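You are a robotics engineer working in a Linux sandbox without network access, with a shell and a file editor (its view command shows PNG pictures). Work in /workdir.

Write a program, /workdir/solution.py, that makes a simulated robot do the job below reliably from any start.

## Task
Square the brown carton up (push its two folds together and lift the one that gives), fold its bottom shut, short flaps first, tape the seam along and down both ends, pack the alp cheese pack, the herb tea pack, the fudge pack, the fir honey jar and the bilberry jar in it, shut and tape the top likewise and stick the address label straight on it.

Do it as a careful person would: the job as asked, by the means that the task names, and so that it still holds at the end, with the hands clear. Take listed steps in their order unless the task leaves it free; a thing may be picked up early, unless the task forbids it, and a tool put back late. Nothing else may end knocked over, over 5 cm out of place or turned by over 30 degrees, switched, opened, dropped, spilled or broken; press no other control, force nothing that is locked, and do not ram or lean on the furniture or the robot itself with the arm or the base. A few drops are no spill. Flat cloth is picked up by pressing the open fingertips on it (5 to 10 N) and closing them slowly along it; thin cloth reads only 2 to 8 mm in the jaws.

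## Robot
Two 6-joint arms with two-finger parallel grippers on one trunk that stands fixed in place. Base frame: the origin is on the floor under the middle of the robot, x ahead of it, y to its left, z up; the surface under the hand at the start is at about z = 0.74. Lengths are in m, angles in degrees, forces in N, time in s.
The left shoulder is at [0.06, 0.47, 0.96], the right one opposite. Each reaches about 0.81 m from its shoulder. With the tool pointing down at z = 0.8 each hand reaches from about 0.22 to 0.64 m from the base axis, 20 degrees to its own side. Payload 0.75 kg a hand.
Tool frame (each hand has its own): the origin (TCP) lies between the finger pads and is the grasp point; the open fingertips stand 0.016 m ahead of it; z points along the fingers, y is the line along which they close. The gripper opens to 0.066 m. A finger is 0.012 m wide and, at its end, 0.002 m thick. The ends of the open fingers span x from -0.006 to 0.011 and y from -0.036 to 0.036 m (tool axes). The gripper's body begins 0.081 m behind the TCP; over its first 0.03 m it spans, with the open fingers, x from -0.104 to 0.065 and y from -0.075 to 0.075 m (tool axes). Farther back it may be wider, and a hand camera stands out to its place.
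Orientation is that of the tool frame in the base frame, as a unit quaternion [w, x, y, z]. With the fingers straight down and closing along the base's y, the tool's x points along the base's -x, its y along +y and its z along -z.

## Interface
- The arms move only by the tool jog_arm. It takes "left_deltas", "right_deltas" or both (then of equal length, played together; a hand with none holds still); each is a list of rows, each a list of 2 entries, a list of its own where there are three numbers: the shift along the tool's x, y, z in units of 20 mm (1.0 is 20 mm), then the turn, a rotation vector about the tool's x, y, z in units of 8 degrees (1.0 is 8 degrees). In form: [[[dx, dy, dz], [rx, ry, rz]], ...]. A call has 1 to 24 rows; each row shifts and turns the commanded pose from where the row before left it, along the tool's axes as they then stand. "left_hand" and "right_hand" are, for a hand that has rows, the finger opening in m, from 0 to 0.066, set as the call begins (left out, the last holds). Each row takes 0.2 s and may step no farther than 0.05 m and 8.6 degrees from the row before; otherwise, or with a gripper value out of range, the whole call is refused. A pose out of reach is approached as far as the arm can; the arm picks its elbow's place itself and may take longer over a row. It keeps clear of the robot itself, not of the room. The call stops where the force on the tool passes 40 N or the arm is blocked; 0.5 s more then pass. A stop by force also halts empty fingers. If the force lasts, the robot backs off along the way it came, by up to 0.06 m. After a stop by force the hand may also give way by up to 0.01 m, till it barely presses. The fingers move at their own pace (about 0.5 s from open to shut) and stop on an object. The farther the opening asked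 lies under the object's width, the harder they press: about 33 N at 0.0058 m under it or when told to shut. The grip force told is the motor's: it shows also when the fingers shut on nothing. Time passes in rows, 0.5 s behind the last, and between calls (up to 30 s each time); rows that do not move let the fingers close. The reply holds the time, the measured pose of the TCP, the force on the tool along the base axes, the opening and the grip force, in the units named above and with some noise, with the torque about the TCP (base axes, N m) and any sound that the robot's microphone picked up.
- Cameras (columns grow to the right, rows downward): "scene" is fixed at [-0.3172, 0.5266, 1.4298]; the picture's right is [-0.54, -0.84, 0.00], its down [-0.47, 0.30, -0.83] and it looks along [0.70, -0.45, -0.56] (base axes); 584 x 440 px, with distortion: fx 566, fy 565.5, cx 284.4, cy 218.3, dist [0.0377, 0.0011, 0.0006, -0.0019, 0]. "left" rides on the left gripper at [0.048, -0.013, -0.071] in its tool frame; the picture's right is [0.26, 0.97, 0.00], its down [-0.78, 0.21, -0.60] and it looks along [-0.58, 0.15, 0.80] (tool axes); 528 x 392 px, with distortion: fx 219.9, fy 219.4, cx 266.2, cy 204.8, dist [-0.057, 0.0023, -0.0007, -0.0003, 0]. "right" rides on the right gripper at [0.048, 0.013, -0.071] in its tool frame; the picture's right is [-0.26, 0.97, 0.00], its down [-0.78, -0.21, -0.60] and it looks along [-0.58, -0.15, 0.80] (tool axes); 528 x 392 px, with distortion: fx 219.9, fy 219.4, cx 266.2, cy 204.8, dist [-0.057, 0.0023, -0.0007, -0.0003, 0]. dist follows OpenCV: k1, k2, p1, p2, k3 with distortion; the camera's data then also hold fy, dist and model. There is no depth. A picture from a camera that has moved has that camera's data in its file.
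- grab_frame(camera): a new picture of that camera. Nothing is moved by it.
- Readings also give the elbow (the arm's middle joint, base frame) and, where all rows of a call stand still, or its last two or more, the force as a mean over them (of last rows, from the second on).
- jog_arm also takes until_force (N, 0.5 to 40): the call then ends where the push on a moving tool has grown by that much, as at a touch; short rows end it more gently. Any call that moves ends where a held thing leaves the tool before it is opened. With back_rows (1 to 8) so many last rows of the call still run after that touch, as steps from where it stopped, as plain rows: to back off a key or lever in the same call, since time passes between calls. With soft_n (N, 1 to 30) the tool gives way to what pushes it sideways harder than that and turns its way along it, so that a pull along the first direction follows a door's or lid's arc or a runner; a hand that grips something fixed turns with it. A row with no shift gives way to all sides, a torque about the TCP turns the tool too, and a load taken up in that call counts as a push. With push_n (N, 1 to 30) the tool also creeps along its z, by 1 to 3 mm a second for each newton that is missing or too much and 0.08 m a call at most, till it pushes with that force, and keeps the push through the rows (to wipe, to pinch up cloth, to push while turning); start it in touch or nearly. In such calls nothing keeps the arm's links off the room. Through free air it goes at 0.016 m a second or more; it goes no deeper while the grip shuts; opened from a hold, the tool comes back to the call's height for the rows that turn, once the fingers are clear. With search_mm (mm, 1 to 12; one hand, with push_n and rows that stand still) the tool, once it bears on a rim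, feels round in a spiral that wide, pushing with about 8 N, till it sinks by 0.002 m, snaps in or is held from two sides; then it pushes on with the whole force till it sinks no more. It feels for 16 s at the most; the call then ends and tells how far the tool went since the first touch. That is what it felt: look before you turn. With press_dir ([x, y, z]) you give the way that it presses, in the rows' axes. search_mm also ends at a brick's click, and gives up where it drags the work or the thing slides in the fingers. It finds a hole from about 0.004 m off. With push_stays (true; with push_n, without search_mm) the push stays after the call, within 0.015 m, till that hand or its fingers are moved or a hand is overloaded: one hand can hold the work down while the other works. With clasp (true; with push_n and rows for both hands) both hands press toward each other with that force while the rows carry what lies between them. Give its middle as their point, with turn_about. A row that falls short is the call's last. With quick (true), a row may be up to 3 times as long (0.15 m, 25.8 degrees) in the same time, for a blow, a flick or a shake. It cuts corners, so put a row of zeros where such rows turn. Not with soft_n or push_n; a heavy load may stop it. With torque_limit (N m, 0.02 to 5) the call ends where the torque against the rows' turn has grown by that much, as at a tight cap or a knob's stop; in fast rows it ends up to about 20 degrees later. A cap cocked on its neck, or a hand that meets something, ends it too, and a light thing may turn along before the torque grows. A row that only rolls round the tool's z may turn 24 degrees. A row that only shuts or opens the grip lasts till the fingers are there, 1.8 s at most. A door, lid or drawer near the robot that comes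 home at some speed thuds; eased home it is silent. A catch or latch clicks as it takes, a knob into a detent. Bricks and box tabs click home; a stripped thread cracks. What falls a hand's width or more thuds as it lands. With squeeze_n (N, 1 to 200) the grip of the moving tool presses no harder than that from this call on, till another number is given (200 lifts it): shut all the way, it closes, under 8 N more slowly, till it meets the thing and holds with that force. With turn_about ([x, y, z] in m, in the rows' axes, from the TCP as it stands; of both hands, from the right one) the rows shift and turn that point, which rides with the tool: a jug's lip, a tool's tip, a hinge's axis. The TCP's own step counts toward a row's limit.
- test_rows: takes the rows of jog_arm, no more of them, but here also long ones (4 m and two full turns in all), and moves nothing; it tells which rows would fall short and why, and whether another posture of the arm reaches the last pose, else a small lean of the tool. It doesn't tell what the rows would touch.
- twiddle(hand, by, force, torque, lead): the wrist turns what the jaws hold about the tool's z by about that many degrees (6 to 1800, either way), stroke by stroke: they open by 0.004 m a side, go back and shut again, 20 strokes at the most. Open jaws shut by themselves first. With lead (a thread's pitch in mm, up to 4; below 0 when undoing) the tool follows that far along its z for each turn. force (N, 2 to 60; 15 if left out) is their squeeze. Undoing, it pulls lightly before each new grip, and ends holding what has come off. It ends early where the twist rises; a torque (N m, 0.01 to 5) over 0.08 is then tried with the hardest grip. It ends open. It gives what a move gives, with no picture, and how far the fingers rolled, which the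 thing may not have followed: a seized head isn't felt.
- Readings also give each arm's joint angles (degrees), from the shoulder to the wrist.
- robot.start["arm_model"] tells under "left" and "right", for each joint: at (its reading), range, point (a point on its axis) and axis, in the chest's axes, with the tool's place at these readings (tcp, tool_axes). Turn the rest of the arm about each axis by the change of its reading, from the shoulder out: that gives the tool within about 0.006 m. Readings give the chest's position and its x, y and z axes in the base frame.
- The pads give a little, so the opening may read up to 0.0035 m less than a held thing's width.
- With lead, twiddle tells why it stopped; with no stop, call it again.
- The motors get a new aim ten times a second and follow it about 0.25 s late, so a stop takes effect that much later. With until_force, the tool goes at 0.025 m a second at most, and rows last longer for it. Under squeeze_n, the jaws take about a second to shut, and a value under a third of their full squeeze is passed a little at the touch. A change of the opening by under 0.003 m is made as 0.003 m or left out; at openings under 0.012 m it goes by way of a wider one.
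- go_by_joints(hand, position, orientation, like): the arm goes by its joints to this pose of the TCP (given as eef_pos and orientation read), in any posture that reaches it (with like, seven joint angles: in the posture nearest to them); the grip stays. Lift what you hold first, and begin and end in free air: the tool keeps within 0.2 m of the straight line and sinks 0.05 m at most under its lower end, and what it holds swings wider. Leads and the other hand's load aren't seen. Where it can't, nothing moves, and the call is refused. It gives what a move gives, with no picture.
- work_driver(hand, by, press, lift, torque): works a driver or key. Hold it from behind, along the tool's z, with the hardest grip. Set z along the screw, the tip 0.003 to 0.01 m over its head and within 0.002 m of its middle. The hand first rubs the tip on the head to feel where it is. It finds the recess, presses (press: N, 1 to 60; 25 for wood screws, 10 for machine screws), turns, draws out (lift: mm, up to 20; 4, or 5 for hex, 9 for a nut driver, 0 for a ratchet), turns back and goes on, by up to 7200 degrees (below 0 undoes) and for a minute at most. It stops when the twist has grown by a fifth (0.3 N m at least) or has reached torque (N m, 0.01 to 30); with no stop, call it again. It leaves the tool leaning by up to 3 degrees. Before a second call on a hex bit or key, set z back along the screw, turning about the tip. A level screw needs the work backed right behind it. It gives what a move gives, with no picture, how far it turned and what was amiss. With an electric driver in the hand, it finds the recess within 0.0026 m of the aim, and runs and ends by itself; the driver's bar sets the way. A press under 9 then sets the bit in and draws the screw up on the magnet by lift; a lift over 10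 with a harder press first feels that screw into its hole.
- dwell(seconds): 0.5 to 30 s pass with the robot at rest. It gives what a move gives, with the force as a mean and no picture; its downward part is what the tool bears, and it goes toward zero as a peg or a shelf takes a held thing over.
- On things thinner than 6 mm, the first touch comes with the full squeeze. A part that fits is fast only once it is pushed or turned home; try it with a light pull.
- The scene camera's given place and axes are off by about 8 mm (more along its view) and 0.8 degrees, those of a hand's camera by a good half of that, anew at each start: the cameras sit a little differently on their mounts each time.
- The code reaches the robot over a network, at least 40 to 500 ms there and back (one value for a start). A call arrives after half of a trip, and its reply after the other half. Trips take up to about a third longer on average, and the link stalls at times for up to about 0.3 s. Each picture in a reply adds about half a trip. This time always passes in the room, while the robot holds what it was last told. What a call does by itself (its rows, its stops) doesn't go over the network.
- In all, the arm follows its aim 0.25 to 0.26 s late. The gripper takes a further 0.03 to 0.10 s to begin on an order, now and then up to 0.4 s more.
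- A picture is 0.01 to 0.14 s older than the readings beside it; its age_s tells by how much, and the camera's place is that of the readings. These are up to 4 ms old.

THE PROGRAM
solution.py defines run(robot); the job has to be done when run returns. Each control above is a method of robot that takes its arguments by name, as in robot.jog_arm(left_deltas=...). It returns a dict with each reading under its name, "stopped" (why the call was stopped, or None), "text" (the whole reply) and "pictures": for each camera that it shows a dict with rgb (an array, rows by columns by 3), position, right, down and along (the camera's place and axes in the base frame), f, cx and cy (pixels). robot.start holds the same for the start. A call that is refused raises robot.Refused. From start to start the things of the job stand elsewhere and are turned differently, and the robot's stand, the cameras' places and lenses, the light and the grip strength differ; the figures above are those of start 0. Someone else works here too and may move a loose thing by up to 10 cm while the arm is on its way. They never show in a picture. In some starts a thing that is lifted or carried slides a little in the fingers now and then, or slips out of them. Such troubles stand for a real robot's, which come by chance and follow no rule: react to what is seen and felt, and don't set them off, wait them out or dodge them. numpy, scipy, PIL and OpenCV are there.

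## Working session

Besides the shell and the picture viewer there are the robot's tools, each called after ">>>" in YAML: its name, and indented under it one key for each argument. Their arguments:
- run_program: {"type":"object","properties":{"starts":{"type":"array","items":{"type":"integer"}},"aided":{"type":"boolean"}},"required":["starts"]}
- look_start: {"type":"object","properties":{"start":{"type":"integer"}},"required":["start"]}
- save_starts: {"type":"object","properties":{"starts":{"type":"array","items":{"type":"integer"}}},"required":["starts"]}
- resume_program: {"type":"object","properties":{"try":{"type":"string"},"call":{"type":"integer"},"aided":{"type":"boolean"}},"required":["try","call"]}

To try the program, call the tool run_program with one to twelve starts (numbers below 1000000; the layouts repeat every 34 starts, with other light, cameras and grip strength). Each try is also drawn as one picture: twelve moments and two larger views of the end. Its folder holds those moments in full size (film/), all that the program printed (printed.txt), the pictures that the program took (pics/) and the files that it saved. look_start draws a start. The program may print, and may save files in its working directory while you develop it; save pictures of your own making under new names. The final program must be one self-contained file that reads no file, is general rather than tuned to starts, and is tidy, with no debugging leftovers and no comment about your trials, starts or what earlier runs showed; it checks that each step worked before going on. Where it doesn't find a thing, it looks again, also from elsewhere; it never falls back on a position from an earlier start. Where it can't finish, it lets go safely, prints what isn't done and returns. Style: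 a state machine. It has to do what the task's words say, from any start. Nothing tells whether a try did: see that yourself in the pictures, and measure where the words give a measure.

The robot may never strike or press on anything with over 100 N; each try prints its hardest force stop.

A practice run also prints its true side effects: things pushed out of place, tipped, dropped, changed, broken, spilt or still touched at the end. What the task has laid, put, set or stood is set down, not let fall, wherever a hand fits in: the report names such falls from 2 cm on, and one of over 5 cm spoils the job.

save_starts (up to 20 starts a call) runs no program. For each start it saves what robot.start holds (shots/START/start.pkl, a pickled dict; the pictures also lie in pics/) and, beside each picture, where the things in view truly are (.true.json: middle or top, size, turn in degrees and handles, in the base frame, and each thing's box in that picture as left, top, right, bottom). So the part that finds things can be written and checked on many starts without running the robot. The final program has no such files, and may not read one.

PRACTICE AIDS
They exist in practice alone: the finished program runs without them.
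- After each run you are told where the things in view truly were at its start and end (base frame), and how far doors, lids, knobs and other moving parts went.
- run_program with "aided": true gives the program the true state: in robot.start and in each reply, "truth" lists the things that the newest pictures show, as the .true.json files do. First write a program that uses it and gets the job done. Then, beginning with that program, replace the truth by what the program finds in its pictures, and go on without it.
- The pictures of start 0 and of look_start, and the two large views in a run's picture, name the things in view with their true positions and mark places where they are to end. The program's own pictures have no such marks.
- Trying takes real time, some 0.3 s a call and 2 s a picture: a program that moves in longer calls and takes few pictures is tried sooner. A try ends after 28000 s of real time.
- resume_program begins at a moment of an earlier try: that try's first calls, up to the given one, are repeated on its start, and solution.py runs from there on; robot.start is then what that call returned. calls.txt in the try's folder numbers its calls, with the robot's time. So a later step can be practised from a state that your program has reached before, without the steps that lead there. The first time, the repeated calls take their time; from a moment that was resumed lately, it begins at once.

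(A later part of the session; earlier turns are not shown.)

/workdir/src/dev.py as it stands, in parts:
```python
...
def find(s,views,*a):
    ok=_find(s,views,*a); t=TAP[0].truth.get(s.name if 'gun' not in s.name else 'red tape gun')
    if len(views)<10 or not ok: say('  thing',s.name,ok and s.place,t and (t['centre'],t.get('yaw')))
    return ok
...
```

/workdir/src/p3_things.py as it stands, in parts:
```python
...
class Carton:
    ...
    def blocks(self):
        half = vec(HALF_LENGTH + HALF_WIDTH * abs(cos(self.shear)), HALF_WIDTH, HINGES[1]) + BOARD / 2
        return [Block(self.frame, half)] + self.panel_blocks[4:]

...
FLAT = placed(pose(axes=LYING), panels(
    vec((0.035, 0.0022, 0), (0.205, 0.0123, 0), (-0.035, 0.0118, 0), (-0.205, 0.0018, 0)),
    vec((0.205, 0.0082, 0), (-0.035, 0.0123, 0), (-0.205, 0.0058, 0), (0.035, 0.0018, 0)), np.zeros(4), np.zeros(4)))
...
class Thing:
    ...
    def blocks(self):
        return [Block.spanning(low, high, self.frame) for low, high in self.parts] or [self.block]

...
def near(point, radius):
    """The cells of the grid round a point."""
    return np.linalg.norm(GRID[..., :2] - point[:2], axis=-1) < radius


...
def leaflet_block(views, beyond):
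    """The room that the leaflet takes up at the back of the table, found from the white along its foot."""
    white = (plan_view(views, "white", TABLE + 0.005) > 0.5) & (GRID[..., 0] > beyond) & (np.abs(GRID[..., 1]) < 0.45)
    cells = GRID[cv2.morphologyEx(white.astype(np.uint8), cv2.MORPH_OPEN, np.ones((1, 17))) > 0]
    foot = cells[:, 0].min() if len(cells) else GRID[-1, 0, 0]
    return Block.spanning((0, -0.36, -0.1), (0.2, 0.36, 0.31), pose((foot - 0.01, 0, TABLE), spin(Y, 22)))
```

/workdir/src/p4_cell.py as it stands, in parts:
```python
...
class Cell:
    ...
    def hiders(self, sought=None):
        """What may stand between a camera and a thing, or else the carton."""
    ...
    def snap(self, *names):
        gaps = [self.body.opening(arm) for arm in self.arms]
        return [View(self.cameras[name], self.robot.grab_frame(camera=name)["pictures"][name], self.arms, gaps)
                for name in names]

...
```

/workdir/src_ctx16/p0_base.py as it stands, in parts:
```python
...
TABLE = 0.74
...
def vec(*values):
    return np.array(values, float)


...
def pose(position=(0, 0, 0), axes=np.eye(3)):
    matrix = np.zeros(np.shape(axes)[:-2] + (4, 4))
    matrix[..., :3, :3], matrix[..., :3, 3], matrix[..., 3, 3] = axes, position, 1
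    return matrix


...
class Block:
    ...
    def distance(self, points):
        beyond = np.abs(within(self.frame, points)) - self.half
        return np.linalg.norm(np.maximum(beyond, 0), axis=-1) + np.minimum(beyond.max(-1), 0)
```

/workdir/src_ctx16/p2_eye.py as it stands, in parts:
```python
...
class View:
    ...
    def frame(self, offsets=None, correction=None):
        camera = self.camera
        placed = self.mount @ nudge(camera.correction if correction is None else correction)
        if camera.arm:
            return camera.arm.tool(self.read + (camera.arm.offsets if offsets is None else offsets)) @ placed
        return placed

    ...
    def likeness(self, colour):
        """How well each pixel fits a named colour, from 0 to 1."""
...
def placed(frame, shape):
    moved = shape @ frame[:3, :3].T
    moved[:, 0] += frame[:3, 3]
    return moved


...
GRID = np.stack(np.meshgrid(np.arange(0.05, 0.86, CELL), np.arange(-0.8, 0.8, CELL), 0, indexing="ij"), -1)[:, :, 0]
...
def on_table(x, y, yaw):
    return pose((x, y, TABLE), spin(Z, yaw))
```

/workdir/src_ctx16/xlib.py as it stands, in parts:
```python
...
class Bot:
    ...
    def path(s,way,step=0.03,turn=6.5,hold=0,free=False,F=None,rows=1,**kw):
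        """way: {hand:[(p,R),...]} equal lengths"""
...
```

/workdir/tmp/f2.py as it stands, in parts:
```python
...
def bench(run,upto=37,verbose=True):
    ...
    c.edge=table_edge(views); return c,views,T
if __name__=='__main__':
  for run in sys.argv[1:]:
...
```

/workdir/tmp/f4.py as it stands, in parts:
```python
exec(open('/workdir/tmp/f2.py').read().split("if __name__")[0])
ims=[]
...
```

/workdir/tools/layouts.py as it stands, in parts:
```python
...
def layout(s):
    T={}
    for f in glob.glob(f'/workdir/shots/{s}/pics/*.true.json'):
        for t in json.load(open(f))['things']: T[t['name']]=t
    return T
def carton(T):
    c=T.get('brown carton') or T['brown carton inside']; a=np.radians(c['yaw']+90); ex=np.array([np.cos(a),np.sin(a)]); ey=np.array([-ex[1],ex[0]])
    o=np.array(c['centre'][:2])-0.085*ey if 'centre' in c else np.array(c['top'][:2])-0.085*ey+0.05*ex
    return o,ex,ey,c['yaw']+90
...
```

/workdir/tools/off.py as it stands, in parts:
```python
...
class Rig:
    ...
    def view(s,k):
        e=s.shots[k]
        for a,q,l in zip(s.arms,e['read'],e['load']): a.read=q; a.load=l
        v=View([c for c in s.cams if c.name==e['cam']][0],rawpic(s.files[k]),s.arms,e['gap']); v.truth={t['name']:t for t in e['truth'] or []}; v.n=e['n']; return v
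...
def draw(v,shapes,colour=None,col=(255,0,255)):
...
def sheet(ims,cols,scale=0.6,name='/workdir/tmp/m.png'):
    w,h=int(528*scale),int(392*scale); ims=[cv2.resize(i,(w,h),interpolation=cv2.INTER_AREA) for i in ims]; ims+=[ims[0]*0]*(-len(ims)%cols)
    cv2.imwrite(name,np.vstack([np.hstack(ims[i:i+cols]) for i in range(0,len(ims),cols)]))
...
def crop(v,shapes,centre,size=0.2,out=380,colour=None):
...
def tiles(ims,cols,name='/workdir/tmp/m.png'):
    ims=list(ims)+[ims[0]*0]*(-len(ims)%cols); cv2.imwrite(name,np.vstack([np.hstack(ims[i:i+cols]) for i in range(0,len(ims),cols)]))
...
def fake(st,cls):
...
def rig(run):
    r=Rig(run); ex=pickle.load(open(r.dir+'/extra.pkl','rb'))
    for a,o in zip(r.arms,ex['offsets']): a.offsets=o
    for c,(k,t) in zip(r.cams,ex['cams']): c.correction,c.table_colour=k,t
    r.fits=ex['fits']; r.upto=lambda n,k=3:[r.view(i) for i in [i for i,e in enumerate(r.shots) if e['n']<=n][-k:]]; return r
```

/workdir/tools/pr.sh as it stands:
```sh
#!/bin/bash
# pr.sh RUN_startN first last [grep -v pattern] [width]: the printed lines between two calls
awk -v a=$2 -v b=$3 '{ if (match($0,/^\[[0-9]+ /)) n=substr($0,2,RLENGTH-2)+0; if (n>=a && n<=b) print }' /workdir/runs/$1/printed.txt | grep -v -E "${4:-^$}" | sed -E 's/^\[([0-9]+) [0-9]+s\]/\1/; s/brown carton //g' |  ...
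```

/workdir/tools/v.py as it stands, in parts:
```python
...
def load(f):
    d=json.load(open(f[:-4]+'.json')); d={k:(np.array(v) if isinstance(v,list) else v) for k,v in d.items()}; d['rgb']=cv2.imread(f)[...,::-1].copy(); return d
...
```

```bash
cd /workdir; cat > tmp/g1.py <<'E'
exec(open('/workdir/tmp/f2.py').read().split("if __name__")[0])
run=sys.argv[1]
j=snap(run,37); print('gun',j.gun.place,'label',j.label.place,'flat',j.flat,'edge',j.edge,j.fixed[0].frame[:3,3])
c,views,T=bench(run); leaflet=leaflet_block(views,c.flat[0]+0.1)
_fit=fit
def fit(*a,**k):
    res=_fit(*a,**k); print('    fit',a[2],vec(*a[3]),res.values,round(res.support,2),res.marks); return res
_spot=spot
def spot(*a,**k):
    res=_spot(*a,**k); print('    spot',a[1],a[2],res); return res
free = (GRID[..., 0] > c.edge) & (leaflet.distance(GRID + TABLE * Z) > 0.01)
for block in c.blocks()[len(c.fixed):]: free &= block.distance(GRID + (TABLE + 0.005) * Z) > 0.012
side = np.sign(GRID[..., 1] - c.flat[1]) == -1
print(c.gun.find(views,free&side),c.gun.place, T['red tape gun']['centre'], GRID[-1,0], GRID[0,0])
E
python3 tmp/g1.py 077_start18; sed -n '/^def spot/,/^def /p' src/p2_eye.py; grep -n "GRID =" src/*.py
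```

```text
gun [  0.622  -0.373 -29.02 ] label [ 0.414 -0.443  4.99 ] flat [  0.386   0.122 -15.246] edge 0.22499999999999992 [0.767 0.    0.8  ]
    spot red anything [  0.56  -0.39 -60.     0.55]
    fit anything [  0.56  -0.39 -60.  ] [  0.556  -0.393 -60.553] 0.36 4767
    spot red anything [  0.625  -0.37  -28.      0.526]
    fit anything [  0.625  -0.37  -28.   ] [  0.622  -0.373 -29.048] 0.4 4765
    spot red anything [  0.6    -0.405 -48.      0.344]
    fit anything [  0.6    -0.405 -48.   ] [  0.6    -0.403 -47.425] 0.29 4546
    spot red red [  0.565  -0.385 -60.      0.349]
    fit anything [  0.565  -0.385 -60.   ] [  0.563  -0.391 -60.854] 0.25 4623
    spot red red [  0.605  -0.38  -44.      0.334]
    fit anything [  0.605  -0.38  -44.   ] [  0.605  -0.383 -42.654] 0.23 4771
    spot red red [  0.65   -0.375 -12.      0.314]
    fit anything [  0.65   -0.375 -12.   ] [ 0.656 -0.35  -5.381] 0.45 4474
True [  0.622  -0.373 -29.048] [0.513, -0.277, 0.769] [ 0.855 -0.8    0.   ] [ 0.05 -0.8   0.  ]
def spot(views, colour, outline, shape, yaws, border, region=EVERYWHERE):
    """Where a shape's footprint best covers a colour with none of it around: x, y, yaw and a score up to 1."""
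    corners = shape[:, None, 0] + vec((0, 0), (1, 0), (1, 1), (0, 1)) @ shape[:, 1:]
    size = int((np.linalg.norm(corners[..., :2], axis=-1).max() + border) / CELL) + 1
    cells = cv2.dilate(np.uint8(region), np.ones((2 * size + 1,) * 2)) > 0
    tinted, solid = (plan_view(views, name, TABLE + shape[:, 0, 2].max(), cells) for name in (colour, outline))
    like = np.minimum(cv2.dilate(tinted, np.ones((5, 5))), solid)
    best = np.zeros(4)
    for yaw in yaws:
        inside = np.zeros((2 * size + 1,) * 2, np.uint8)
        for face in (corners @ spin(Z, yaw).T)[..., 1::-1] / CELL + size:
            cv2.fillConvexPoly(inside, np.round(face).astype(np.int32), 1)
        around = cv2.dilate(inside, np.ones((3, 3)), iterations=int(border / CELL)) - inside
        kernel = (inside / inside.sum() - around / around.sum()).astype(np.float32)
        score = cv2.filter2D(like, -1, kernel, borderType=cv2.BORDER_CONSTANT) * region
        cell = np.unravel_index(score.argmax(), score.shape)
        if score[cell] > best[3]:
            best = vec(*GRID[cell][:2], yaw, score[cell])
    return best


def on_table(x, y, yaw):
src/p2_eye.py:301:GRID = np.stack(np.meshgrid(np.arange(0.05, 0.86, CELL), np.arange(-0.8, 0.8, CELL), 0, indexing="ij"), -1)[:, :, 0]
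```

```bash
cd /workdir; cat > tmp/g2.py <<'E'
exec(open('/workdir/tools/off.py').read())
sys.path.insert(0,'/workdir/tools'); import layouts as LY
LL=pickle.load(open('/workdir/tmp/lay.pkl','rb'))
for st in range(34):
    T={**LL[st]['T'],**LY.layout(st)}; c=fake(st,Job); t=T.get('leaflet')
    print(st, t and (t['centre'],t.get('size'),t.get('yaw')), 'gun',c.gun.place, 'in block %.3f'%c.fixed[0].distance(np.r_[c.gun.place[:2],TABLE+0.01]))
E
python3 tmp/g2.py
```

```text
0 None gun [ 0.632 -0.413  1.   ] in block 0.054
1 None gun [ 0.598 -0.34   0.   ] in block 0.109
2 None gun [ 0.585 -0.299  0.   ] in block 0.142
3 None gun [ 0.635 -0.444  4.503] in block 0.140
4 ([0.702, 0.076, 0.873], [0.42, 0.193, 0.265], -95.0) gun [ 0.608 -0.364  3.   ] in block 0.004
5 None gun [ 0.548 -0.29   0.   ] in block 0.105
6 None gun [ 0.607 -0.403 -7.267] in block 0.110
7 None gun [ 0.573 -0.308  1.   ] in block 0.080
8 ([0.77, -0.124, 0.873], [0.42, 0.193, 0.265], -91.0) gun [ 0.617 -0.405 10.   ] in block 0.063
9 None gun [ 0.598 -0.44   0.   ] in block 0.125
10 None gun [ 0.65  -0.43   5.557] in block 0.136
11 None gun [ 0.668 -0.408  0.   ] in block 0.070
12 None gun [ 0.523 -0.416 -0.978] in block 0.140
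13 ([0.734, -0.009, 0.873], [0.42, 0.193, 0.265], -101.0) gun [ 0.61  -0.412 -9.   ] in block 0.052
14 None gun [ 0.577 -0.232  5.   ] in block 0.106
15 None gun [ 0.598 -0.34   0.   ] in block 0.123
16 None gun [ 0.751 -0.398  0.65 ] in block 0.050
17 None gun [ 0.612 -0.376  0.   ] in block 0.097
18 None gun [ 0.654 -0.328  0.   ] in block 0.005
19 None gun [ 0.69  -0.233 -1.   ] in block 0.059
20 None gun [ 0.552 -0.199  7.   ] in block 0.076
21 ([0.779, -0.1, 0.873], [0.42, 0.193, 0.265], -99.0) gun [ 0.545 -0.412  1.   ] in block 0.126
22 None gun [ 0.557 -0.294 -0.404] in block 0.078
23 None gun [ 0.583 -0.327  5.716] in block 0.101
24 None gun [ 0.6   -0.369  0.   ] in block 0.085
25 None gun [ 0.577 -0.282  5.   ] in block 0.124
26 None gun [ 0.597 -0.438 -5.   ] in block 0.092
27 None gun [ 0.499 -0.441  5.548] in block 0.127
28 None gun [ 0.518 -0.278  0.   ] in block 0.123
29 None gun [ 0.648 -0.44   0.   ] in block 0.118
30 None gun [ 0.533 -0.37   5.38 ] in block 0.114
31 None gun [ 0.647 -0.455 -6.251] in block 0.115
32 None gun [ 0.627 -0.282  5.   ] in block 0.092
33 None gun [ 0.54  -0.321  0.   ] in block 0.140
```

```bash
cd /workdir; bash tools/pr.sh 077_start24 300 365 'xxx' 200; sed -n 1,200p src/p7_pack.py
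```

```text
300 slack -0.0032 [0.37 -0.025 0.969] az 129 up -1.00 bB90 bW89 fB90 lW91 rW91
303 slack -0.0059 [0.374 -0.021 0.977] az 50 up 1.00 bB90 bW90 fB90 lW90 rW90
310 box [0.371 -0.017 0.798] az 53 sh 90 [1 1 1 1] sup 0.86 | true [0.371 -0.02 0.797] az 53 up 1.00 bW90 lW90 rB90 rW90
310 align
314 box [0.371 -0.017 0.798] az 53 sh 90 [1 2 1 1] sup 0.88 | true [0.371 -0.02 0.797] az 53 up 1.00 bW90 lW90 rB90 rW90
321 confirm carton [0.001 -0.001] 0.42 238
336 box [0.368 -0.01 0.798] az 155 sh 90 [4 -1 1 2] sup 0.78 | true [0.369 -0.014 0.797] az 154 up 1.00 bW90 lW90 rW90
336 splay
336 dict_values([(0, 0.35, 0, 270), (0, 0.35, 0, 270)]) 0.64
341 confirm carton [0 0.001] 0.12 170
While trying to open its top: the carton has been moved.
341 TROUBLE [('splay', 2363), ('push_flaps', 1917), ('approach', 1366)]
347 splay
352 box [0.371 -0.008 0.798] az 154 sh 89 [2 -0 1 4] sup 0.92 | true [0.369 -0.014 0.797] az 154 up 1.00 bW90 fB90 lB90 lW90
352 flaps [2 -1 2 -16]
352 box [0.37 -0.011 0.798] az 155 sh 89 [2 1 2 -1] sup 0.85 | true [0.369 -0.014 0.797] az 154 up 1.00 bW90 fB90 lB90 lW90
352 dict_values([(0, 0.1, 0.25, 270), (0, 0.35, -0.25, 270)]) 0.56
356 confirm carton [-0.001 -0.002] 0.29 164
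While trying to open its top: the carton has been moved.
356 TROUBLE [('splay', 2363), ('push_flaps', 1917), ('approach', 1366)]
362 splay


# ---------------------------------------------------------------- turning over and packing

CLASP = 13
TURNING = vec(0.37, -0.03, 0.97)
FLOOR = -HINGES[0] + BOARD / 2
# Where the goods go: along and across the seam, their turn, and tilts of the hand that are easy there.
# They stand staggered, which leaves room for the fingers.
SLOTS = {"alp cheese pack": (-0.068, -0.026, 0, (-30, -18, 18, 30)), "herb tea pack": (0.07, -0.031, 90, (-24, -12, 0, 12)),
         "fudge pack": (0.008, 0.037, 90, (-18, -6, 6)), "fir honey jar": (-0.062, 0.044, 0, (-30, -18, 18)),
         "bilberry jar": (0.07, 0.05, 0, (-30, -12, 12))}
TILTS = range(-36, 37, 6)
SPLAYED = -46               # where the top flaps rest once they are bent outward
PACKING = Carton(on_table(*TOP_PLACE) @ pose(SITTING * Z), upper=np.full(4, float(SPLAYED)))


def clasping(frame, arm, pitch, height, back, swing, roll):
    """The open hand with one of the carton's upright corners between its fingertips."""
    slant = (52 if arm.name == "left" else 45) + swing
    outward, across = heading(-slant), heading(90 - slant)
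    point = vec(END, -SIDE, height) + (back - OPEN / 2 * sin(2 * slant)) * outward + OPEN / 2 * cos(2 * slant) * across
    axes = spin(across, pitch) @ axes_from(-outward, -across) @ spin(Z, roll)
    return frame @ pose(axes=spin(Z, 90 + 90 * arm.mirror)) @ at_tip(point, axes)


def diagonal(frame):
    """The direction from the corner that the right hand clasps to that of the left."""
    return frame[:3, :3] @ unit(vec(END, -SIDE, 0))


def gripping(thing, turn, tilt, lean=0):
    """The hand across a thing, in that thing's frame. It tilts along the thing and leans across it."""
    return pose((thing.high[2] - 0.011) * Z, spin(Z, turn) @ spin(Y, tilt) @ spin(X, lean) @ DOWN) @ pose(-0.009 * Z)


def taking(thing, place, *grip):
    """The hand over a thing at a place on the table, and round it."""
    return [shifted(on_table(*place) @ gripping(thing, *grip), up * Z) for up in (0.06, 0)]


def turns_of(thing):
    """The turns that leave a thing's outline as it is."""
    return (0, 180) if len(thing.yaws) > 1 else range(0, 360, 15)


class Pack(Shut):
    """The steps from the taped bottom to the filled carton."""

    turned = None           # the carton as it is to stand once it is turned over
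    packed = 0              # how many of the goods are in it
    taken = None            # the thing in the left hand
    slant = 0, 0            # how the hand tilts and leans over it

    def lead_clasped(self, legs, height):
        """Clasps two corners of the carton, leads it along some legs and lets go.

        Each leg is a list of the carton's frames, each with the share of its full slope that a hand has there.
        """
        body, stages = self.body, [stage for leg in legs for stage in leg]

        def hand(arm, stage, pitch, *option, back=0.0):
            return clasping(stage[0], arm, pitch * stage[1], height, back, *option)

        def ranking(arm):
            return self.ranked(arm, lambda *option: [hand(arm, stages[0], *option, back=0.05)]
                               + [hand(arm, stage, *option) for stage in stages] + [hand(arm, stages[-1], *option, back=0.05)],
                               itertools.product((35, 22, 48), (0, -8, 8), ROLLS),
                               self.blocks(carton=False), lambda pitch, swing, _: abs(pitch - 35) / 50 + abs(swing) / 20, gap=OPEN)

        def hands(leg, back=0.0):
            return {arm: [hand(arm, stage, *option, back=back) for stage in leg] for arm, option in chosen.items()}

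        def squeeze(stage, force):
            return {arm: arm.mirror * force * diagonal(stage[0]) for arm in self.arms}

        chosen = self.choose_pair(*map(ranking, self.arms), (OPEN, OPEN), lambda left, right: abs(left[0] - right[0]) / 50)
        starts = {arm: way[0] for arm, way in hands(stages[:1], 0.02).items()}
        self.approach(starts, dict.fromkeys(starts, OPEN), {arm: -0.04 * start[:3, 2] for arm, start in starts.items()},
                      self.confirm_carton)
        body.move(hands(stages[:1]), rows=8, rest=2, push=squeeze(stages[0], CLASP))
        for leg in legs:
            slack = sum((arm.where - arm.target)[:3, 3] @ unit(arm.push) for arm in self.arms)
            say('slack', round(slack, 4), true_box())
            if slack > 0.014:
                raise Trouble("the carton is not between the hands")
            body.move(hands(leg), step=0.015, turn=5, push=squeeze(leg[-1], CLASP))
        body.move(hands(stages[-1:], 0.005), rows=6, push=squeeze(stages[-1], 0))
        body.move(hands(stages[-1:], 0.05), step=0.015)

    def slide(self, goal):
        """Slides the standing carton to another frame."""
        start = self.carton.frame
        frames = between(shifted(start, 0.004 * Z), shifted(goal, 0.004 * Z), np.linspace(0, 1, 5))
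        self.lead_clasped([[(start, -1)] + [(frame, -1) for frame in frames] + [(shifted(goal, -0.003 * Z), -1)]], 0.015)
        self.carton.frame = goal
        self.inspect(0.02, (1, 6, 1, 6))

    def bring_back(self):
        """After a mishap, slides the carton back if it has been pushed far, and names the state to go on with."""
        if self.attempt < 2:
            self.inspect(0.03, 8)
            start, goal = self.carton.frame, self.work_place()
            if np.linalg.norm((start - goal)[:2, 3]) > 0.045 or abs(turn_between(start, goal)[2]) > 25:
                self.slide(goal)
        return self.task

    def place_for_taping(self):
        """Slides the carton back to its place, should it have got out of the tape gun's reach, or too close to something."""
        self.inspect(0.02, (1, 6, 1, 6), SHUT)
        frames = self.carton.frame, self.work_place()
        now, there = self.taping_costs(frames) + self.standing_costs(frames) + crowding(footprints(frames), gun_room(self.gun))
        say('place costs', round(now, 2), round(there, 2))
        if now > max(0.7, there + 0.3) and self.attempt < 3:
            self.slide(frames[1])

    def tidy_gun(self):
        """Brings the tape gun back to where it belongs if it lies too far off, and first makes room for it."""
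        for _ in range(3):
            off = np.linalg.inv(self.gun_home.block.frame) @ self.gun.block.frame
            say('gun off', off[:2, 3], azimuth(off[:3, 0]))
            if np.linalg.norm(off[:2, 3]) < 0.04 and abs(azimuth(off[:3, 0])) < 26:
                return
            self.find_gun()
            start = self.carton.frame
            shifts = vec(*itertools.product(np.arange(-2, 7) / 100, np.arange(0, 13) / 100, [0]))
            frames = [shifted(start, shift) for shift in shifts]
            outlines, costs = footprints(frames), self.standing_costs(frames) + [effort(shift) for shift in shifts]
            gun, costs = min(((gun, costs + cost + crowding(outlines, gun_room(gun))) for gun, cost in self.homes()),
                             key=lambda home: home[1].min())
            if shifts[costs.argmin()].any():
                self.slide(frames[costs.argmin()])
            self.shift_gun(gun.place)
        raise Trouble("the tape gun does not stay where it is put")

    def turning_place(self):
        """A point on the table round which the carton can turn without meeting anything."""
        points = vec(*itertools.product(np.arange(35, 45) / 100, np.arange(-10, 9) / 100, [TABLE + 0.005]))
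        clear = np.min([block.distance(points) for block in self.blocks(carton=False)], 0) - np.hypot(END, SIDE)
        return points[np.argmin(np.linalg.norm(points[:, :2] - (0.37, -0.02), axis=1) + 3 * np.maximum(0.025 - clear, 0)
                                + 9 * np.maximum(self.edge + 0.08 - points[:, 0], 0)), :2]

    def turn_over(self):
        """Lifts the carton by two opposite corners and turns it about the line between them."""
        self.inspect(0.02, 2)
        start, end = self.carton.frame, vec(*self.turning_place(), TABLE + SITTING)
        middle, yaw = TURNING + (end - TURNING) * (0.6, 0.6, 0), 90 - azimuth(diagonal(start))
        rising = [(pose(start[:3, 3] + (middle - start[:3, 3]) * (k * k, k * k, k), spin(Z, yaw * k * k) @ start[:3, :3]), k / 2 - 1)
                  for k in np.linspace(0, 1, 5)]
        turning = [(pose(middle, spin(Y, angle) @ rising[-1][0][:3, :3]), -cos(angle) / 2) for angle in range(15, 181, 15)]
        axes = turning[-1][0][:3, :3]
        sinking = [(pose(end + (middle - end) * (k * k, k * k, k) - 0.002 * Z, axes), 1 - k / 2) for k in (0.7, 0.4, 0.1, 0)]
        self.turned = Carton(pose(end, axes @ spin(X, 180)), lower=np.full(4, 90.0))
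        self.lead_clasped([rising[:2], rising[2:], turning, sinking], -0.02)
        self.carton = self.turned
        self.inspect(0.02)
        self.upright, self.turned = True, None

    def find_turned(self):
        """After a mishap, finds out which way up the carton stands, and names the state to go on with."""
        centre = self.carton.frame[:2, 3]
        guesses = [("turn_over", Carton(on_table(*centre, yaw) @ pose(STANDING * Z), upper=np.full(4, 90.0))) for yaw in (90, 150)]
        guesses += [("align", self.turned)] if self.turned else []
        state, self.carton = self.likeliest(guesses)
        self.upright = state == "align"
        return state

    def align(self):
        """Draws the open carton round by a flap, to where it is to be packed and taped."""
        for _ in range(3):
            self.inspect(0.02)
            start, goal = self.carton.frame, self.work_place()
            if np.linalg.norm((start - goal)[:2, 3]) < 0.012 and abs(turn_between(start, goal)[2]) < 5:
                return
            turned = pose(start[:3, 3] + 0.3 * (goal - start)[:3, 3], goal[:3, :3])
            self.carry_carton([start, *between(shifted(start, 0.002 * Z), shifted(turned, 0.002 * Z), np.linspace(0, 1, 6)), goal, goal])
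            self.carton.frame = goal
        raise Trouble("the carton does not stay where it is put")

    def splay(self):
        """Bends the top flaps outward, out of the hand's way."""
        if self.attempt:
            self.measure_flaps(0, 1, 2, 3)
        for first, flaps in (1, {self.left: 3, self.right: 1}), (0, {self.left: 0, self.right: 2}):
            angles = self.carton.upper[first::2]
            if max(angles) > -30:
                stages = [(angle, 0.068) for angle in np.linspace(max(angles) + 4, -88, 10)]
                self.push_flaps({arm: (flap, stages) for arm, flap in flaps.items()}, 1, 10)
                self.carton.upper[first::2] = SPLAYED
        self.measure_flaps(0, 1, 2, 3)
        if max(self.carton.upper) > -30:
            raise Trouble("a flap still stands in the way")

    def slot(self, thing, turn=0, skew=0):
        """The frame in which a thing is let go in the carton. It may be skewed, to stand on one edge."""
        along, across, yaw, _ = SLOTS[thing.name]
        rest = pose((along, across, FLOOR + 0.02 + thing.high[1] * abs(sin(skew))), spin(Z, yaw + turn) @ spin(X, skew))
        return self.carton.frame @ rest @ pose(-0.02 * Z)

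    def ways_in(self, thing, *slant):
```

```bash
cd /workdir; cat > tmp/g3.py <<'E'
exec(open('/workdir/tools/off.py').read())
r=rig('077_start24'); j=snap('077_start24',336); V=r.upto(341,3)
ims=[draw(v,[j.carton.shape],None) for v in V]+[cv2.cvtColor((v.likeness('card')*255).astype(np.uint8),cv2.COLOR_GRAY2BGR) for v in V]
sheet(ims,3,0.8)
for v in V:
    res=fit([v],lambda values: placed(pose((*values,0)),j.carton.shape),'card',(0,0),(0.003,0.003),0.012,hiders=j.hiders()); print(res.support,res.marks,res.values)
E
python3 tmp/g3.py; grep -h "confirm carton" runs/07[0-7]*/printed.txt | awk '{print $(NF-1)}' | sort -n | awk '{a[int($1*10)]++} END{for(k in a) print k/10, a[k]}' | sort -n; grep -c "carton has been moved" runs/07*/printed.txt | grep -v ":0"
```

```text
0.5 12 [0.001 0.001]
0.46153846153846156 16 [-0.001 -0.001]
0.01948051948051948 144 [0. 0.]
0.1 3
0.2 3
0.3 4
0.4 22
0.5 54
0.6 124
0.7 186
0.8 172
0.9 29
runs/070_start14/printed.txt:1
runs/077_start24/printed.txt:5
```

View /workdir/tmp/m.png

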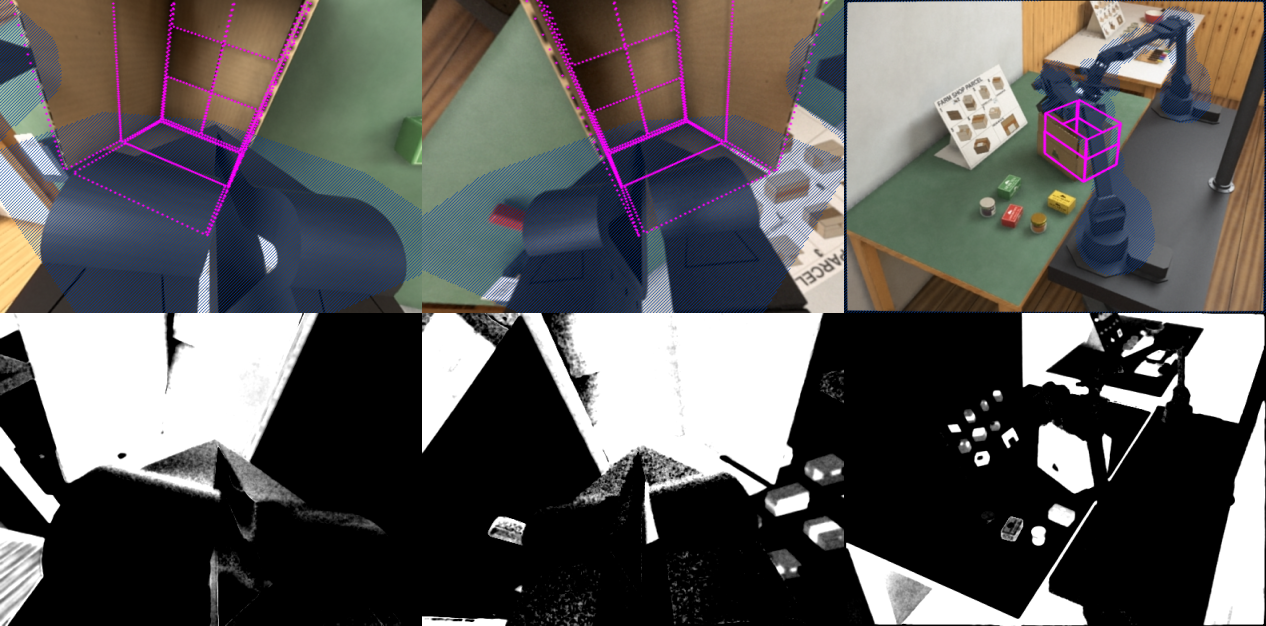

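```bash
cd /workdir; cat >> tmp/g3.py <<'E'
v=V[2]; c=j.carton.frame[:3,3]+0.03*Z
tiles([crop(v,[j.carton.shape],c,0.2,480),crop(v,[j.carton.shape],c,0.2,480,'card')],2)
print(r.cams[2].correction)
for run in ['077_start%d'%k for k in (4,10,11,12,15,17,18,19,21,22,23)]: print(rig(run).cams[2].correction)
E
python3 tmp/g3.py; sed -n '/^class Camera/,/^def plan_view/p' src/p2_eye.py | sed -n '1,40p;/^def fit/,$p'
```

```text
0.5 12 [0.001 0.001]
0.46153846153846156 16 [-0.001 -0.001]
0.01948051948051948 144 [0. 0.]
[ 0.    -0.     0.     0.106 -0.002 -0.222]
[ 0.002 -0.     0.    -0.127  0.395 -0.106]
[-0.001 -0.    -0.004  0.029 -0.18  -0.051]
[-0.005  0.001  0.005 -0.338  0.363 -0.205]
[ 0.002 -0.002  0.015 -0.371  0.635 -0.254]
[-0.     0.002 -0.    -0.742 -0.117 -0.066]
[-0.    -0.    -0.003  0.235  0.071 -0.349]
[-0.     0.002 -0.004 -0.094 -0.01  -1.033]
[-0.001  0.001 -0.005 -0.157 -0.177  0.066]
[-0.001  0.     0.     0.008 -0.135  0.107]
[-0.    -0.    -0.     0.226  0.023 -0.082]
[-0.002  0.002 -0.002  0.216 -0.234 -0.33 ]
class Camera:
    def __init__(self, name, arm=None):
        self.name, self.arm = name, arm
        self.correction = np.zeros(6)       # how it sits off its given place: a shift and a rotation vector
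        self.table_colour = np.zeros(3)


def nudge(error):
    return pose(error[:3], rotation(error[3:]))


class View:
    """An undistorted picture, where it was taken from, and which parts of it the arms hide."""

    def __init__(self, camera, picture, arms, gaps):
        self.camera = camera
        self.focus = vec(picture["f"], picture.get("fy", picture["f"]))
        self.centre = vec(picture["cx"], picture["cy"])
        matrix = np.eye(3)
        matrix[[0, 1], [0, 1]], matrix[:2, 2] = self.focus, self.centre
        self.rgb = cv2.undistort(np.ascontiguousarray(picture["rgb"]), matrix, vec(*picture.get("dist", [0] * 5)))
        self.mount = pose(picture["position"], Rotation.from_matrix(
            np.column_stack([picture["right"], picture["down"], picture["along"]])).as_matrix())
        if camera.arm:
            self.read = camera.arm.read
            self.mount = np.linalg.inv(camera.arm.tool(self.read)) @ self.mount
        hidden = cv2.dilate((self.rgb.max(2) == 0).astype(np.uint8), np.ones((3, 3)))
        for arm, gap in zip(arms, gaps):
            self.blank_out(hidden, arm, gap)
        self.open = (hidden == 0).astype(np.float32)
        self.brightness = np.log(self.rgb.sum(2) + 30.0).astype(np.float32)
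        self.roughness = cv2.morphologyEx(cv2.GaussianBlur(self.brightness, (0, 0), 0.8), cv2.MORPH_GRADIENT, np.ones((3, 3)))
        self.maps = {}

    def blank_out(self, hidden, arm, gap):
        if arm is self.camera.arm:
            for side in (-1, 1):
                outline = [(a * width, side * (gap / 2 + y), z) for z, width, thick in FINGER_OUTLINE
                           for a in (-1, 1) for y in (-0.003, thick)]
                local = within(self.mount, outline)
def fit(views, model, colour, start, spread, reach=0.03, spacing=0.008, hiders=(), creases=False, place=None):
    """Finds the values for which the shape model(values) best matches the edges in some views.

    start and spread are what is known beforehand, and reach is how far off the shape may be at first.
    place(view, values) gives the cameras' poses where those are sought too. Each view may also slip a little.
    """
    values, spread = vec(*start), vec(*spread)
    slips = np.zeros((len(views), 6))
    marks = faces, places, _ = rim_marks(model(values), spacing)
    for span in np.r_[np.geomspace(reach, 0.003, 3 + int(reach / 0.008)), 0.003]:
        trials = values + np.vstack([np.zeros(len(values)), np.diag(spread * 0.01)])
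        shapes = np.array([model(trial) for trial in trials])
        stiffness, pull = np.eye(len(values)), (start - values) / spread
        found, outline_marks, updates = 0, 0, []
        for view, slip in zip(views, slips):
            frames = np.array([place(view, trial) for trial in trials] if place else [view.frame()]) @ nudge(slip)
            index, normals, offsets, trust, outline = find_edges(view, frames[0], shapes[0], marks, colour, span,
                                                                 hiders, creases and span < 0.012)
            points = np.einsum("nk,tnkj->tnj", places[index], shapes[:, faces[index]])
            local = (points - frames[:, None, :3, 3]) @ frames[:, :3, :3]
            local = np.concatenate([local, [within(nudge(step), local[0]) for step in np.diag(SLACK * 0.01)]])
            pixels = view.pixels(local)
            slopes = ((pixels[1:] - pixels[0]) * normals).sum(2) / 0.01
            tolerance = np.maximum(0.4 * span * view.focus[0] / local[0, :, 2], 0.8)
            weights = trust / (1 + (offsets / tolerance) ** 2) ** 2 / (2 * tolerance ** 2)
            normal, right = (slopes * weights) @ slopes.T, (slopes * weights) @ offsets
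            own = np.linalg.inv(normal[-6:, -6:] + np.eye(6))
            coupling, own_pull = normal[:-6, -6:], right[-6:] - slip / SLACK
            stiffness += normal[:-6, :-6] - coupling @ own @ coupling.T
            pull += right[:-6] - coupling @ own @ own_pull
            updates.append((own, coupling, own_pull))
            found += (outline & (trust > 0) & (np.abs(offsets) < 2)).sum()
            outline_marks += outline.sum()
        step = np.linalg.solve(stiffness, pull)
        values = values + step * spread
        slips += [own @ (own_pull - step @ coupling) * SLACK for own, coupling, own_pull in updates]
    return Fit(values, np.sqrt(np.diag(np.linalg.inv(stiffness))) * spread, found / (outline_marks + 10), outline_marks)


CELL = 0.005
GRID = np.stack(np.meshgrid(np.arange(0.05, 0.86, CELL), np.arange(-0.8, 0.8, CELL), 0, indexing="ij"), -1)[:, :, 0]
EVERYWHERE = np.ones(GRID.shape[:2], bool)


def plan_view(views, colour, height, region=EVERYWHERE):
```

View /workdir/tmp/m.png

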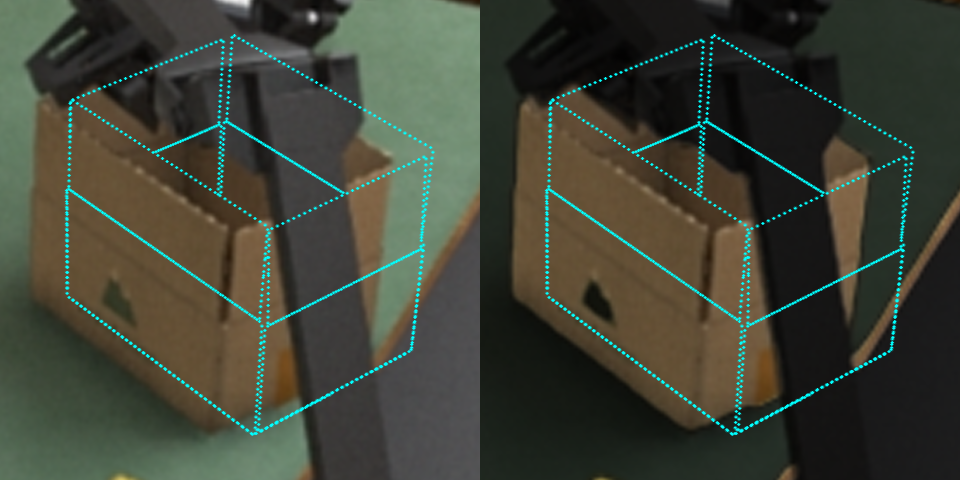

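```bash
cd /workdir; sed -n 1,133p src/p3_things.py; grep -n "SLACK" src/p2_eye.py | head -3
```

```text
# ---------------------------------------------------------------- the things

HALF_LENGTH, HALF_WIDTH, FLAP, BOARD = 0.12175, 0.08675, 0.086, 0.0035
HINGES = vec(0.052, 0.056, 0.052, 0.056)        # from the middle of the walls: end, side, end, side
END, SIDE, TOP = HALF_LENGTH + BOARD / 2, HALF_WIDTH + BOARD / 2, HINGES[1] + BOARD     # the outside, once it is shut


def panels(starts, ends, upper, lower):
    """The outer faces of four walls, anticlockwise round z, then of their upper and their lower flaps."""
    along = ends - starts
    outward = np.cross(unit(along), Z)
    faces = [(starts + BOARD / 2 * outward - HINGES[:, None] * Z, along, 2 * HINGES[:, None] * Z)]
    for up, angles in (Z, upper[:, None]), (-Z, lower[:, None]):
        normal = cos(angles) * outward + sin(angles) * up
        faces.append((starts + 0.003 * unit(along) + HINGES[:, None] * up + BOARD / 2 * normal,
                      along - 0.006 * unit(along), FLAP * (cos(angles) * up - sin(angles) * outward)))
    return np.concatenate([np.stack(face, 1) for face in faces])


@dataclass
class Carton:
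    """The opened carton. Its frame lies in the middle of the walls, with x along the seam and z out of one end.

    The flaps at that end, folded in by the angles in upper, are those at +x, +y, -x and -y.
    """
    frame: np.ndarray
    shear: float = 90.0
    upper: np.ndarray = field(default_factory=lambda: np.zeros(4))
    lower: np.ndarray = field(default_factory=lambda: np.zeros(4))

    @property
    def corners(self):
        return vec((1,), (1,), (-1,), (-1,)) * HALF_LENGTH * X + vec((-1,), (1,), (1,), (-1,)) * HALF_WIDTH * heading(self.shear)

    @property
    def shape(self):
        return placed(self.frame, panels(self.corners, np.roll(self.corners, -1, 0), self.upper, self.lower))

    @property
    def rims(self):
        """Points along the free edges of the upper flaps."""
        return np.concatenate(vec((1, 0, 1), (1, 0.5, 1), (1, 1, 1)) @ self.shape[4:8])

    @property
    def blocks(self):
        half = vec(HALF_LENGTH + HALF_WIDTH * abs(cos(self.shear)), HALF_WIDTH, HINGES[1]) + BOARD / 2
        return [Block(self.frame, half)] + self.panel_blocks[4:]

    @property
    def panel_blocks(self):
        return [Block(pose(corner + (a + b) / 2, axes_from(np.cross(a, b), b)),
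                      vec(np.linalg.norm(a), np.linalg.norm(b), BOARD) / 2) for corner, a, b in self.shape]

    def outward(self, flap):
        return self.frame[:3, :3] @ heading(90 * flap)

    def normal(self, flap, angle):
        """Straight out of the outer face of one of the upper flaps, when that is folded by an angle."""
        return cos(angle) * self.outward(flap) + sin(angle) * self.frame[:3, 2]

    def on_flap(self, flap, angle, radius, along=0.0, off=0.0):
        """A point over a flap's middle plane: radius from its crease, along the crease (x or y) and off the plane."""
        hinge = heading(90 * flap) * (HALF_LENGTH, HALF_WIDTH, 0) + HINGES[flap] * Z + along * (X if flap % 2 else Y)
        return carry(self.frame, hinge) + radius * self.normal(flap, angle + 90) + off * self.normal(flap, angle)

    def sought(self, views):
        """The carton shifted and turned to where its outline best shows in some views."""
        patch = vec(*itertools.product(*[np.arange(-2, 3) * 0.016] * 2, [0]))
        best, most = self, -np.inf
        for x, y, turn in itertools.product((-0.08, 0, 0.08), (-0.08, 0, 0.08), range(-40, 41, 8)):
            frame = pose(self.frame[:3, 3] + (x, y, 0), spin(Z, turn) @ self.frame[:3, :3])
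            scores = outline_score(views, "card", replace(self, frame=frame).shape, patch)
            if scores.max() > most:
                best, most = replace(self, frame=shifted(frame, patch[scores.argmax()])), scores.max()
        return best

    def flap_angle(self, views, flap, angles):
        """Of some angles, the one at which an upper flap shows best. In doubt it stays where it is thought to be."""
        def score(angle):
            shape = replace(self, upper=np.where(np.arange(4) == flap, angle, self.upper)).shape
            return sum(face_score(view, shape, 4 + flap) for view in views) - 0.25 * min(abs(angle - self.upper[flap]), 16)

        return max(angles, key=score)

    def found(self, views, hiders, shift, turn, shear, flaps):
        """The carton as it shows in some views, given how far each of its measures may be off, and the fit."""
        def model(values):
            rise = self.frame[2, 1] * HALF_WIDTH * (sin(self.shear + values[3]) - sin(self.shear))
            frame = pose(self.frame[:3, 3] + (*values[:2], rise), spin(Z, values[2]) @ self.frame[:3, :3])
            return Carton(frame, self.shear + values[3], self.upper + values[4:], self.lower)

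        spread = np.maximum(np.r_[shift, shift, turn, shear, np.zeros(4) + flaps], 1e-4)
        result = fit(views, lambda values: model(values).shape, "card", np.zeros(8), spread,
                     max(2 * shift, 0.02), 0.008, hiders, creases=True)
        return model(result.values), result


# The carton's axes when it lies with its bottom toward the robot.
LYING = np.column_stack([-Y, Z, -X])
FOLD = 0.205                # from the middle of the flat carton to either fold
FLAT = placed(pose(axes=LYING), panels(
    vec((0.035, 0.0022, 0), (0.205, 0.0123, 0), (-0.035, 0.0118, 0), (-0.205, 0.0018, 0)),
    vec((0.205, 0.0082, 0), (-0.035, 0.0123, 0), (-0.205, 0.0058, 0), (0.035, 0.0018, 0)), np.zeros(4), np.zeros(4)))


def lying(place, shear):
    return on_table(*place) @ pose((BOARD / 2 + HALF_WIDTH * sin(shear)) * Z, LYING)


def flat_of(carton):
    """Where the lying carton would be if it were folded flat."""
    middle = carry(carton.frame, (FOLD - 0.12 - HALF_WIDTH * cos(carton.shear)) * X)
    return vec(*middle[:2], azimuth(-carton.frame[:3, 2]))


def calibrate(views, cameras, guess):
    """Finds the flat carton, and with it the errors of the arms' readings and of the cameras' places."""
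    def share(camera, values):
        first = 3 + 12 * cameras.index(camera)
        return values[first:first + 6], values[first + 6:first + 12]

    spread = [0.03, 0.03, 5]
    for camera in cameras:
        spread += [3] * 6 + [0.003] * 3 + [0.4] * 3 if camera.arm else [1e-3] * 6 + [0.006] * 3 + [0.6] * 3
    result = fit(views, lambda values: placed(on_table(*values[:3]), FLAT), "card",
                 np.r_[guess, np.zeros(12 * len(cameras))], spread, reach=0.06,
                 place=lambda view, values: view.frame(*share(view.camera, values)))
    for camera in cameras:
        offsets, camera.correction = share(camera, result.values)
        if camera.arm:
            camera.arm.offsets = offsets
    return result
258:SLACK = vec(0.002, 0.002, 0.002, 0.35, 0.35, 0.35)
281:            local = np.concatenate([local, [within(nudge(step), local[0]) for step in np.diag(SLACK * 0.01)]])
288:            coupling, own_pull = normal[:-6, -6:], right[-6:] - slip / SLACK
```

```bash
cd /workdir; cat > tmp/g4.py <<'E'
exec(open('/workdir/tools/off.py').read())
ims=[]
for run in sys.argv[1:]:
    r=rig(run); ks=[k for k,e in enumerate(r.shots) if e['n']<=37 and e['cam']=='scene']; v=r.view(ks[0])
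    n=sorted(int(f.split('_')[-1][:-4]) for f in glob.glob(r.dir+'/snap_*'))[1]; j=snap(run,n)
    res=fit([v],lambda values: placed(on_table(*j.flat),FLAT)+0*values[0],'card',(0,),(1e-4,),0.004)
    *g,score=spot([v],'card','card',FLAT,[j.flat[2]],0.03,near(j.flat,0.07))
    print(run,round(res.support,2),res.marks,vec(*g)-j.flat,round(score,2),r.cams[2].correction)
    ims.append(crop(v,[placed(on_table(*j.flat),FLAT)],on_table(*j.flat)[:3,3],0.3,300))
tiles(ims[:12],4)
E
python3 tmp/g4.py 077_start24 $(ls runs | grep -E '^07[0-7]' | grep -v 077_start24 | while read r; do [ -f runs/$r/snap_0.pkl ] && echo $r; done)
```

```text
077_start24 0.68 30 [0.02  0.031 0.   ] 0.46 [ 0.    -0.     0.     0.106 -0.002 -0.222]
070_start0 0.83 202 [-0.01   0.014  0.   ] 0.76 [-0.     0.006 -0.004  0.527  0.081 -0.412]
070_start14 0.91 118 [-0.006  0.008  0.   ] 0.51 [-0.001 -0.003  0.007  0.429  0.014  0.041]
070_start19 0.78 128 [0.008 0.002 0.   ] 0.53 [-0.001  0.001 -0.005 -0.159 -0.192  0.066]
070_start20 0.83 151 [0.003 0.003 0.   ] 0.43 [ 0.     0.004 -0.003 -0.5    0.211 -0.21 ]
070_start3 0.91 125 [-0.004 -0.008  0.   ] 0.46 [ 0.002 -0.001 -0.002  0.367 -0.009 -0.304]
070_start8 0.81 203 [0.003 0.005 0.   ] 0.82 [ 0.002  0.005  0.006 -0.269  0.556 -0.377]
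071_start0 0.83 202 [-0.01   0.014  0.   ] 0.76 [-0.     0.006 -0.004  0.531  0.072 -0.423]
071_start13 0.87 99 [-0.005  0.005  0.   ] 0.36 [-0.003  0.003 -0.001  0.049 -0.175  0.547]
071_start14 0.91 117 [-0.006  0.008  0.   ] 0.51 [-0.001 -0.003  0.007  0.427  0.016  0.038]
071_start16 0.81 126 [0.065 0.016 0.   ] 0.17 [ 0.001  0.001 -0.003 -0.193 -0.303 -0.078]
071_start19 0.77 127 [0.003 0.003 0.   ] 0.52 [-0.001  0.001 -0.005 -0.154 -0.171  0.076]
071_start20 0.84 149 [0.003 0.003 0.   ] 0.44 [ 0.     0.004 -0.003 -0.497  0.204 -0.233]
071_start27 0.64 124 [-0.007 -0.004  0.   ] 0.56 [ 0.001 -0.003  0.     0.478  0.118 -0.044]
071_start3 0.92 125 [-0.004 -0.008  0.   ] 0.46 [ 0.001 -0.001 -0.001  0.367 -0.005 -0.319]
071_start7 0.89 128 [-0.006 -0.006  0.   ] 0.65 [ 0.002 -0.002  0.001  0.01   0.144 -0.238]
071_start8 0.81 203 [0.003 0.005 0.   ] 0.82 [ 0.002  0.004  0.006 -0.268  0.552 -0.393]
073_start0 0.83 202 [-0.01   0.014  0.   ] 0.76 [ 0.     0.006 -0.004  0.532  0.068 -0.431]
073_start1 0.74 43 [-0.014  0.017  0.   ] 0.42 [-0.     0.001 -0.    -0.113 -0.003  0.065]
073_start14 0.91 118 [-0.006  0.008  0.   ] 0.51 [-0.001 -0.003  0.007  0.424  0.011  0.037]
073_start19 0.77 128 [0.008 0.002 0.   ] 0.53 [-0.001  0.001 -0.005 -0.16  -0.183  0.065]
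073_start2 0.74 170 [ 0.001 -0.007  0.   ] 0.64 [-0.002  0.004 -0.005 -0.608 -0.287 -0.232]
073_start20 0.84 149 [0.003 0.003 0.   ] 0.44 [ 0.     0.004 -0.003 -0.498  0.207 -0.229]
073_start27 0.63 124 [-0.007 -0.004  0.   ] 0.56 [ 0.001 -0.003  0.     0.481  0.117 -0.05 ]
073_start5 0.62 94 [-0.009  0.019  0.   ] 0.6 [ 0.001  0.003 -0.004  0.202  0.066 -0.15 ]
073_start6 0.71 119 [-0.015 -0.004  0.   ] 0.29 [ 0.004  0.001 -0.006  0.024  0.356 -0.072]
073_start7 0.89 129 [-0.006 -0.006  0.   ] 0.65 [ 0.002 -0.002  0.002  0.009  0.143 -0.246]
073_start8 0.81 203 [0.003 0.005 0.   ] 0.82 [ 0.002  0.004  0.006 -0.267  0.553 -0.376]
073_start9 0.85 94 [-0.003  0.015  0.   ] 0.42 [-0.002 -0.003  0.005  0.643 -0.006 -0.245]
077_start10 0.74 56 [-0.001 -0.005  0.   ] 0.07 [-0.001 -0.    -0.004  0.029 -0.18  -0.051]
077_start11 0.94 208 [0.    0.003 0.   ] 0.87 [-0.005  0.001  0.005 -0.338  0.363 -0.205]
077_start12 0.79 202 [0.005 0.007 0.   ] 0.87 [ 0.002 -0.002  0.015 -0.371  0.635 -0.254]
077_start15 0.67 39 [-0.023  0.065  0.   ] 0.33 [-0.     0.002 -0.    -0.742 -0.117 -0.066]
077_start17 0.82 70 [-0.001  0.004  0.   ] 0.17 [-0.    -0.    -0.003  0.235  0.071 -0.349]
077_start18 0.72 222 [-0.001 -0.002  0.   ] 0.81 [-0.     0.002 -0.004 -0.094 -0.01  -1.033]
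077_start19 0.77 127 [0.003 0.002 0.   ] 0.52 [-0.001  0.001 -0.005 -0.157 -0.177  0.066]
077_start21 0.68 50 [-0.065  0.026  0.   ] 0.22 [-0.001  0.     0.     0.008 -0.135  0.107]
077_start22 0.54 115 [-0.023  0.033  0.   ] 0.36 [-0.    -0.    -0.     0.226  0.023 -0.082]
077_start23 0.84 109 [-0.013 -0.012  0.   ] 0.48 [-0.002  0.002 -0.002  0.216 -0.234 -0.33 ]
077_start4 0.44 159 [ 0.008 -0.004  0.   ] 0.61 [ 0.002 -0.     0.    -0.127  0.395 -0.106]
```

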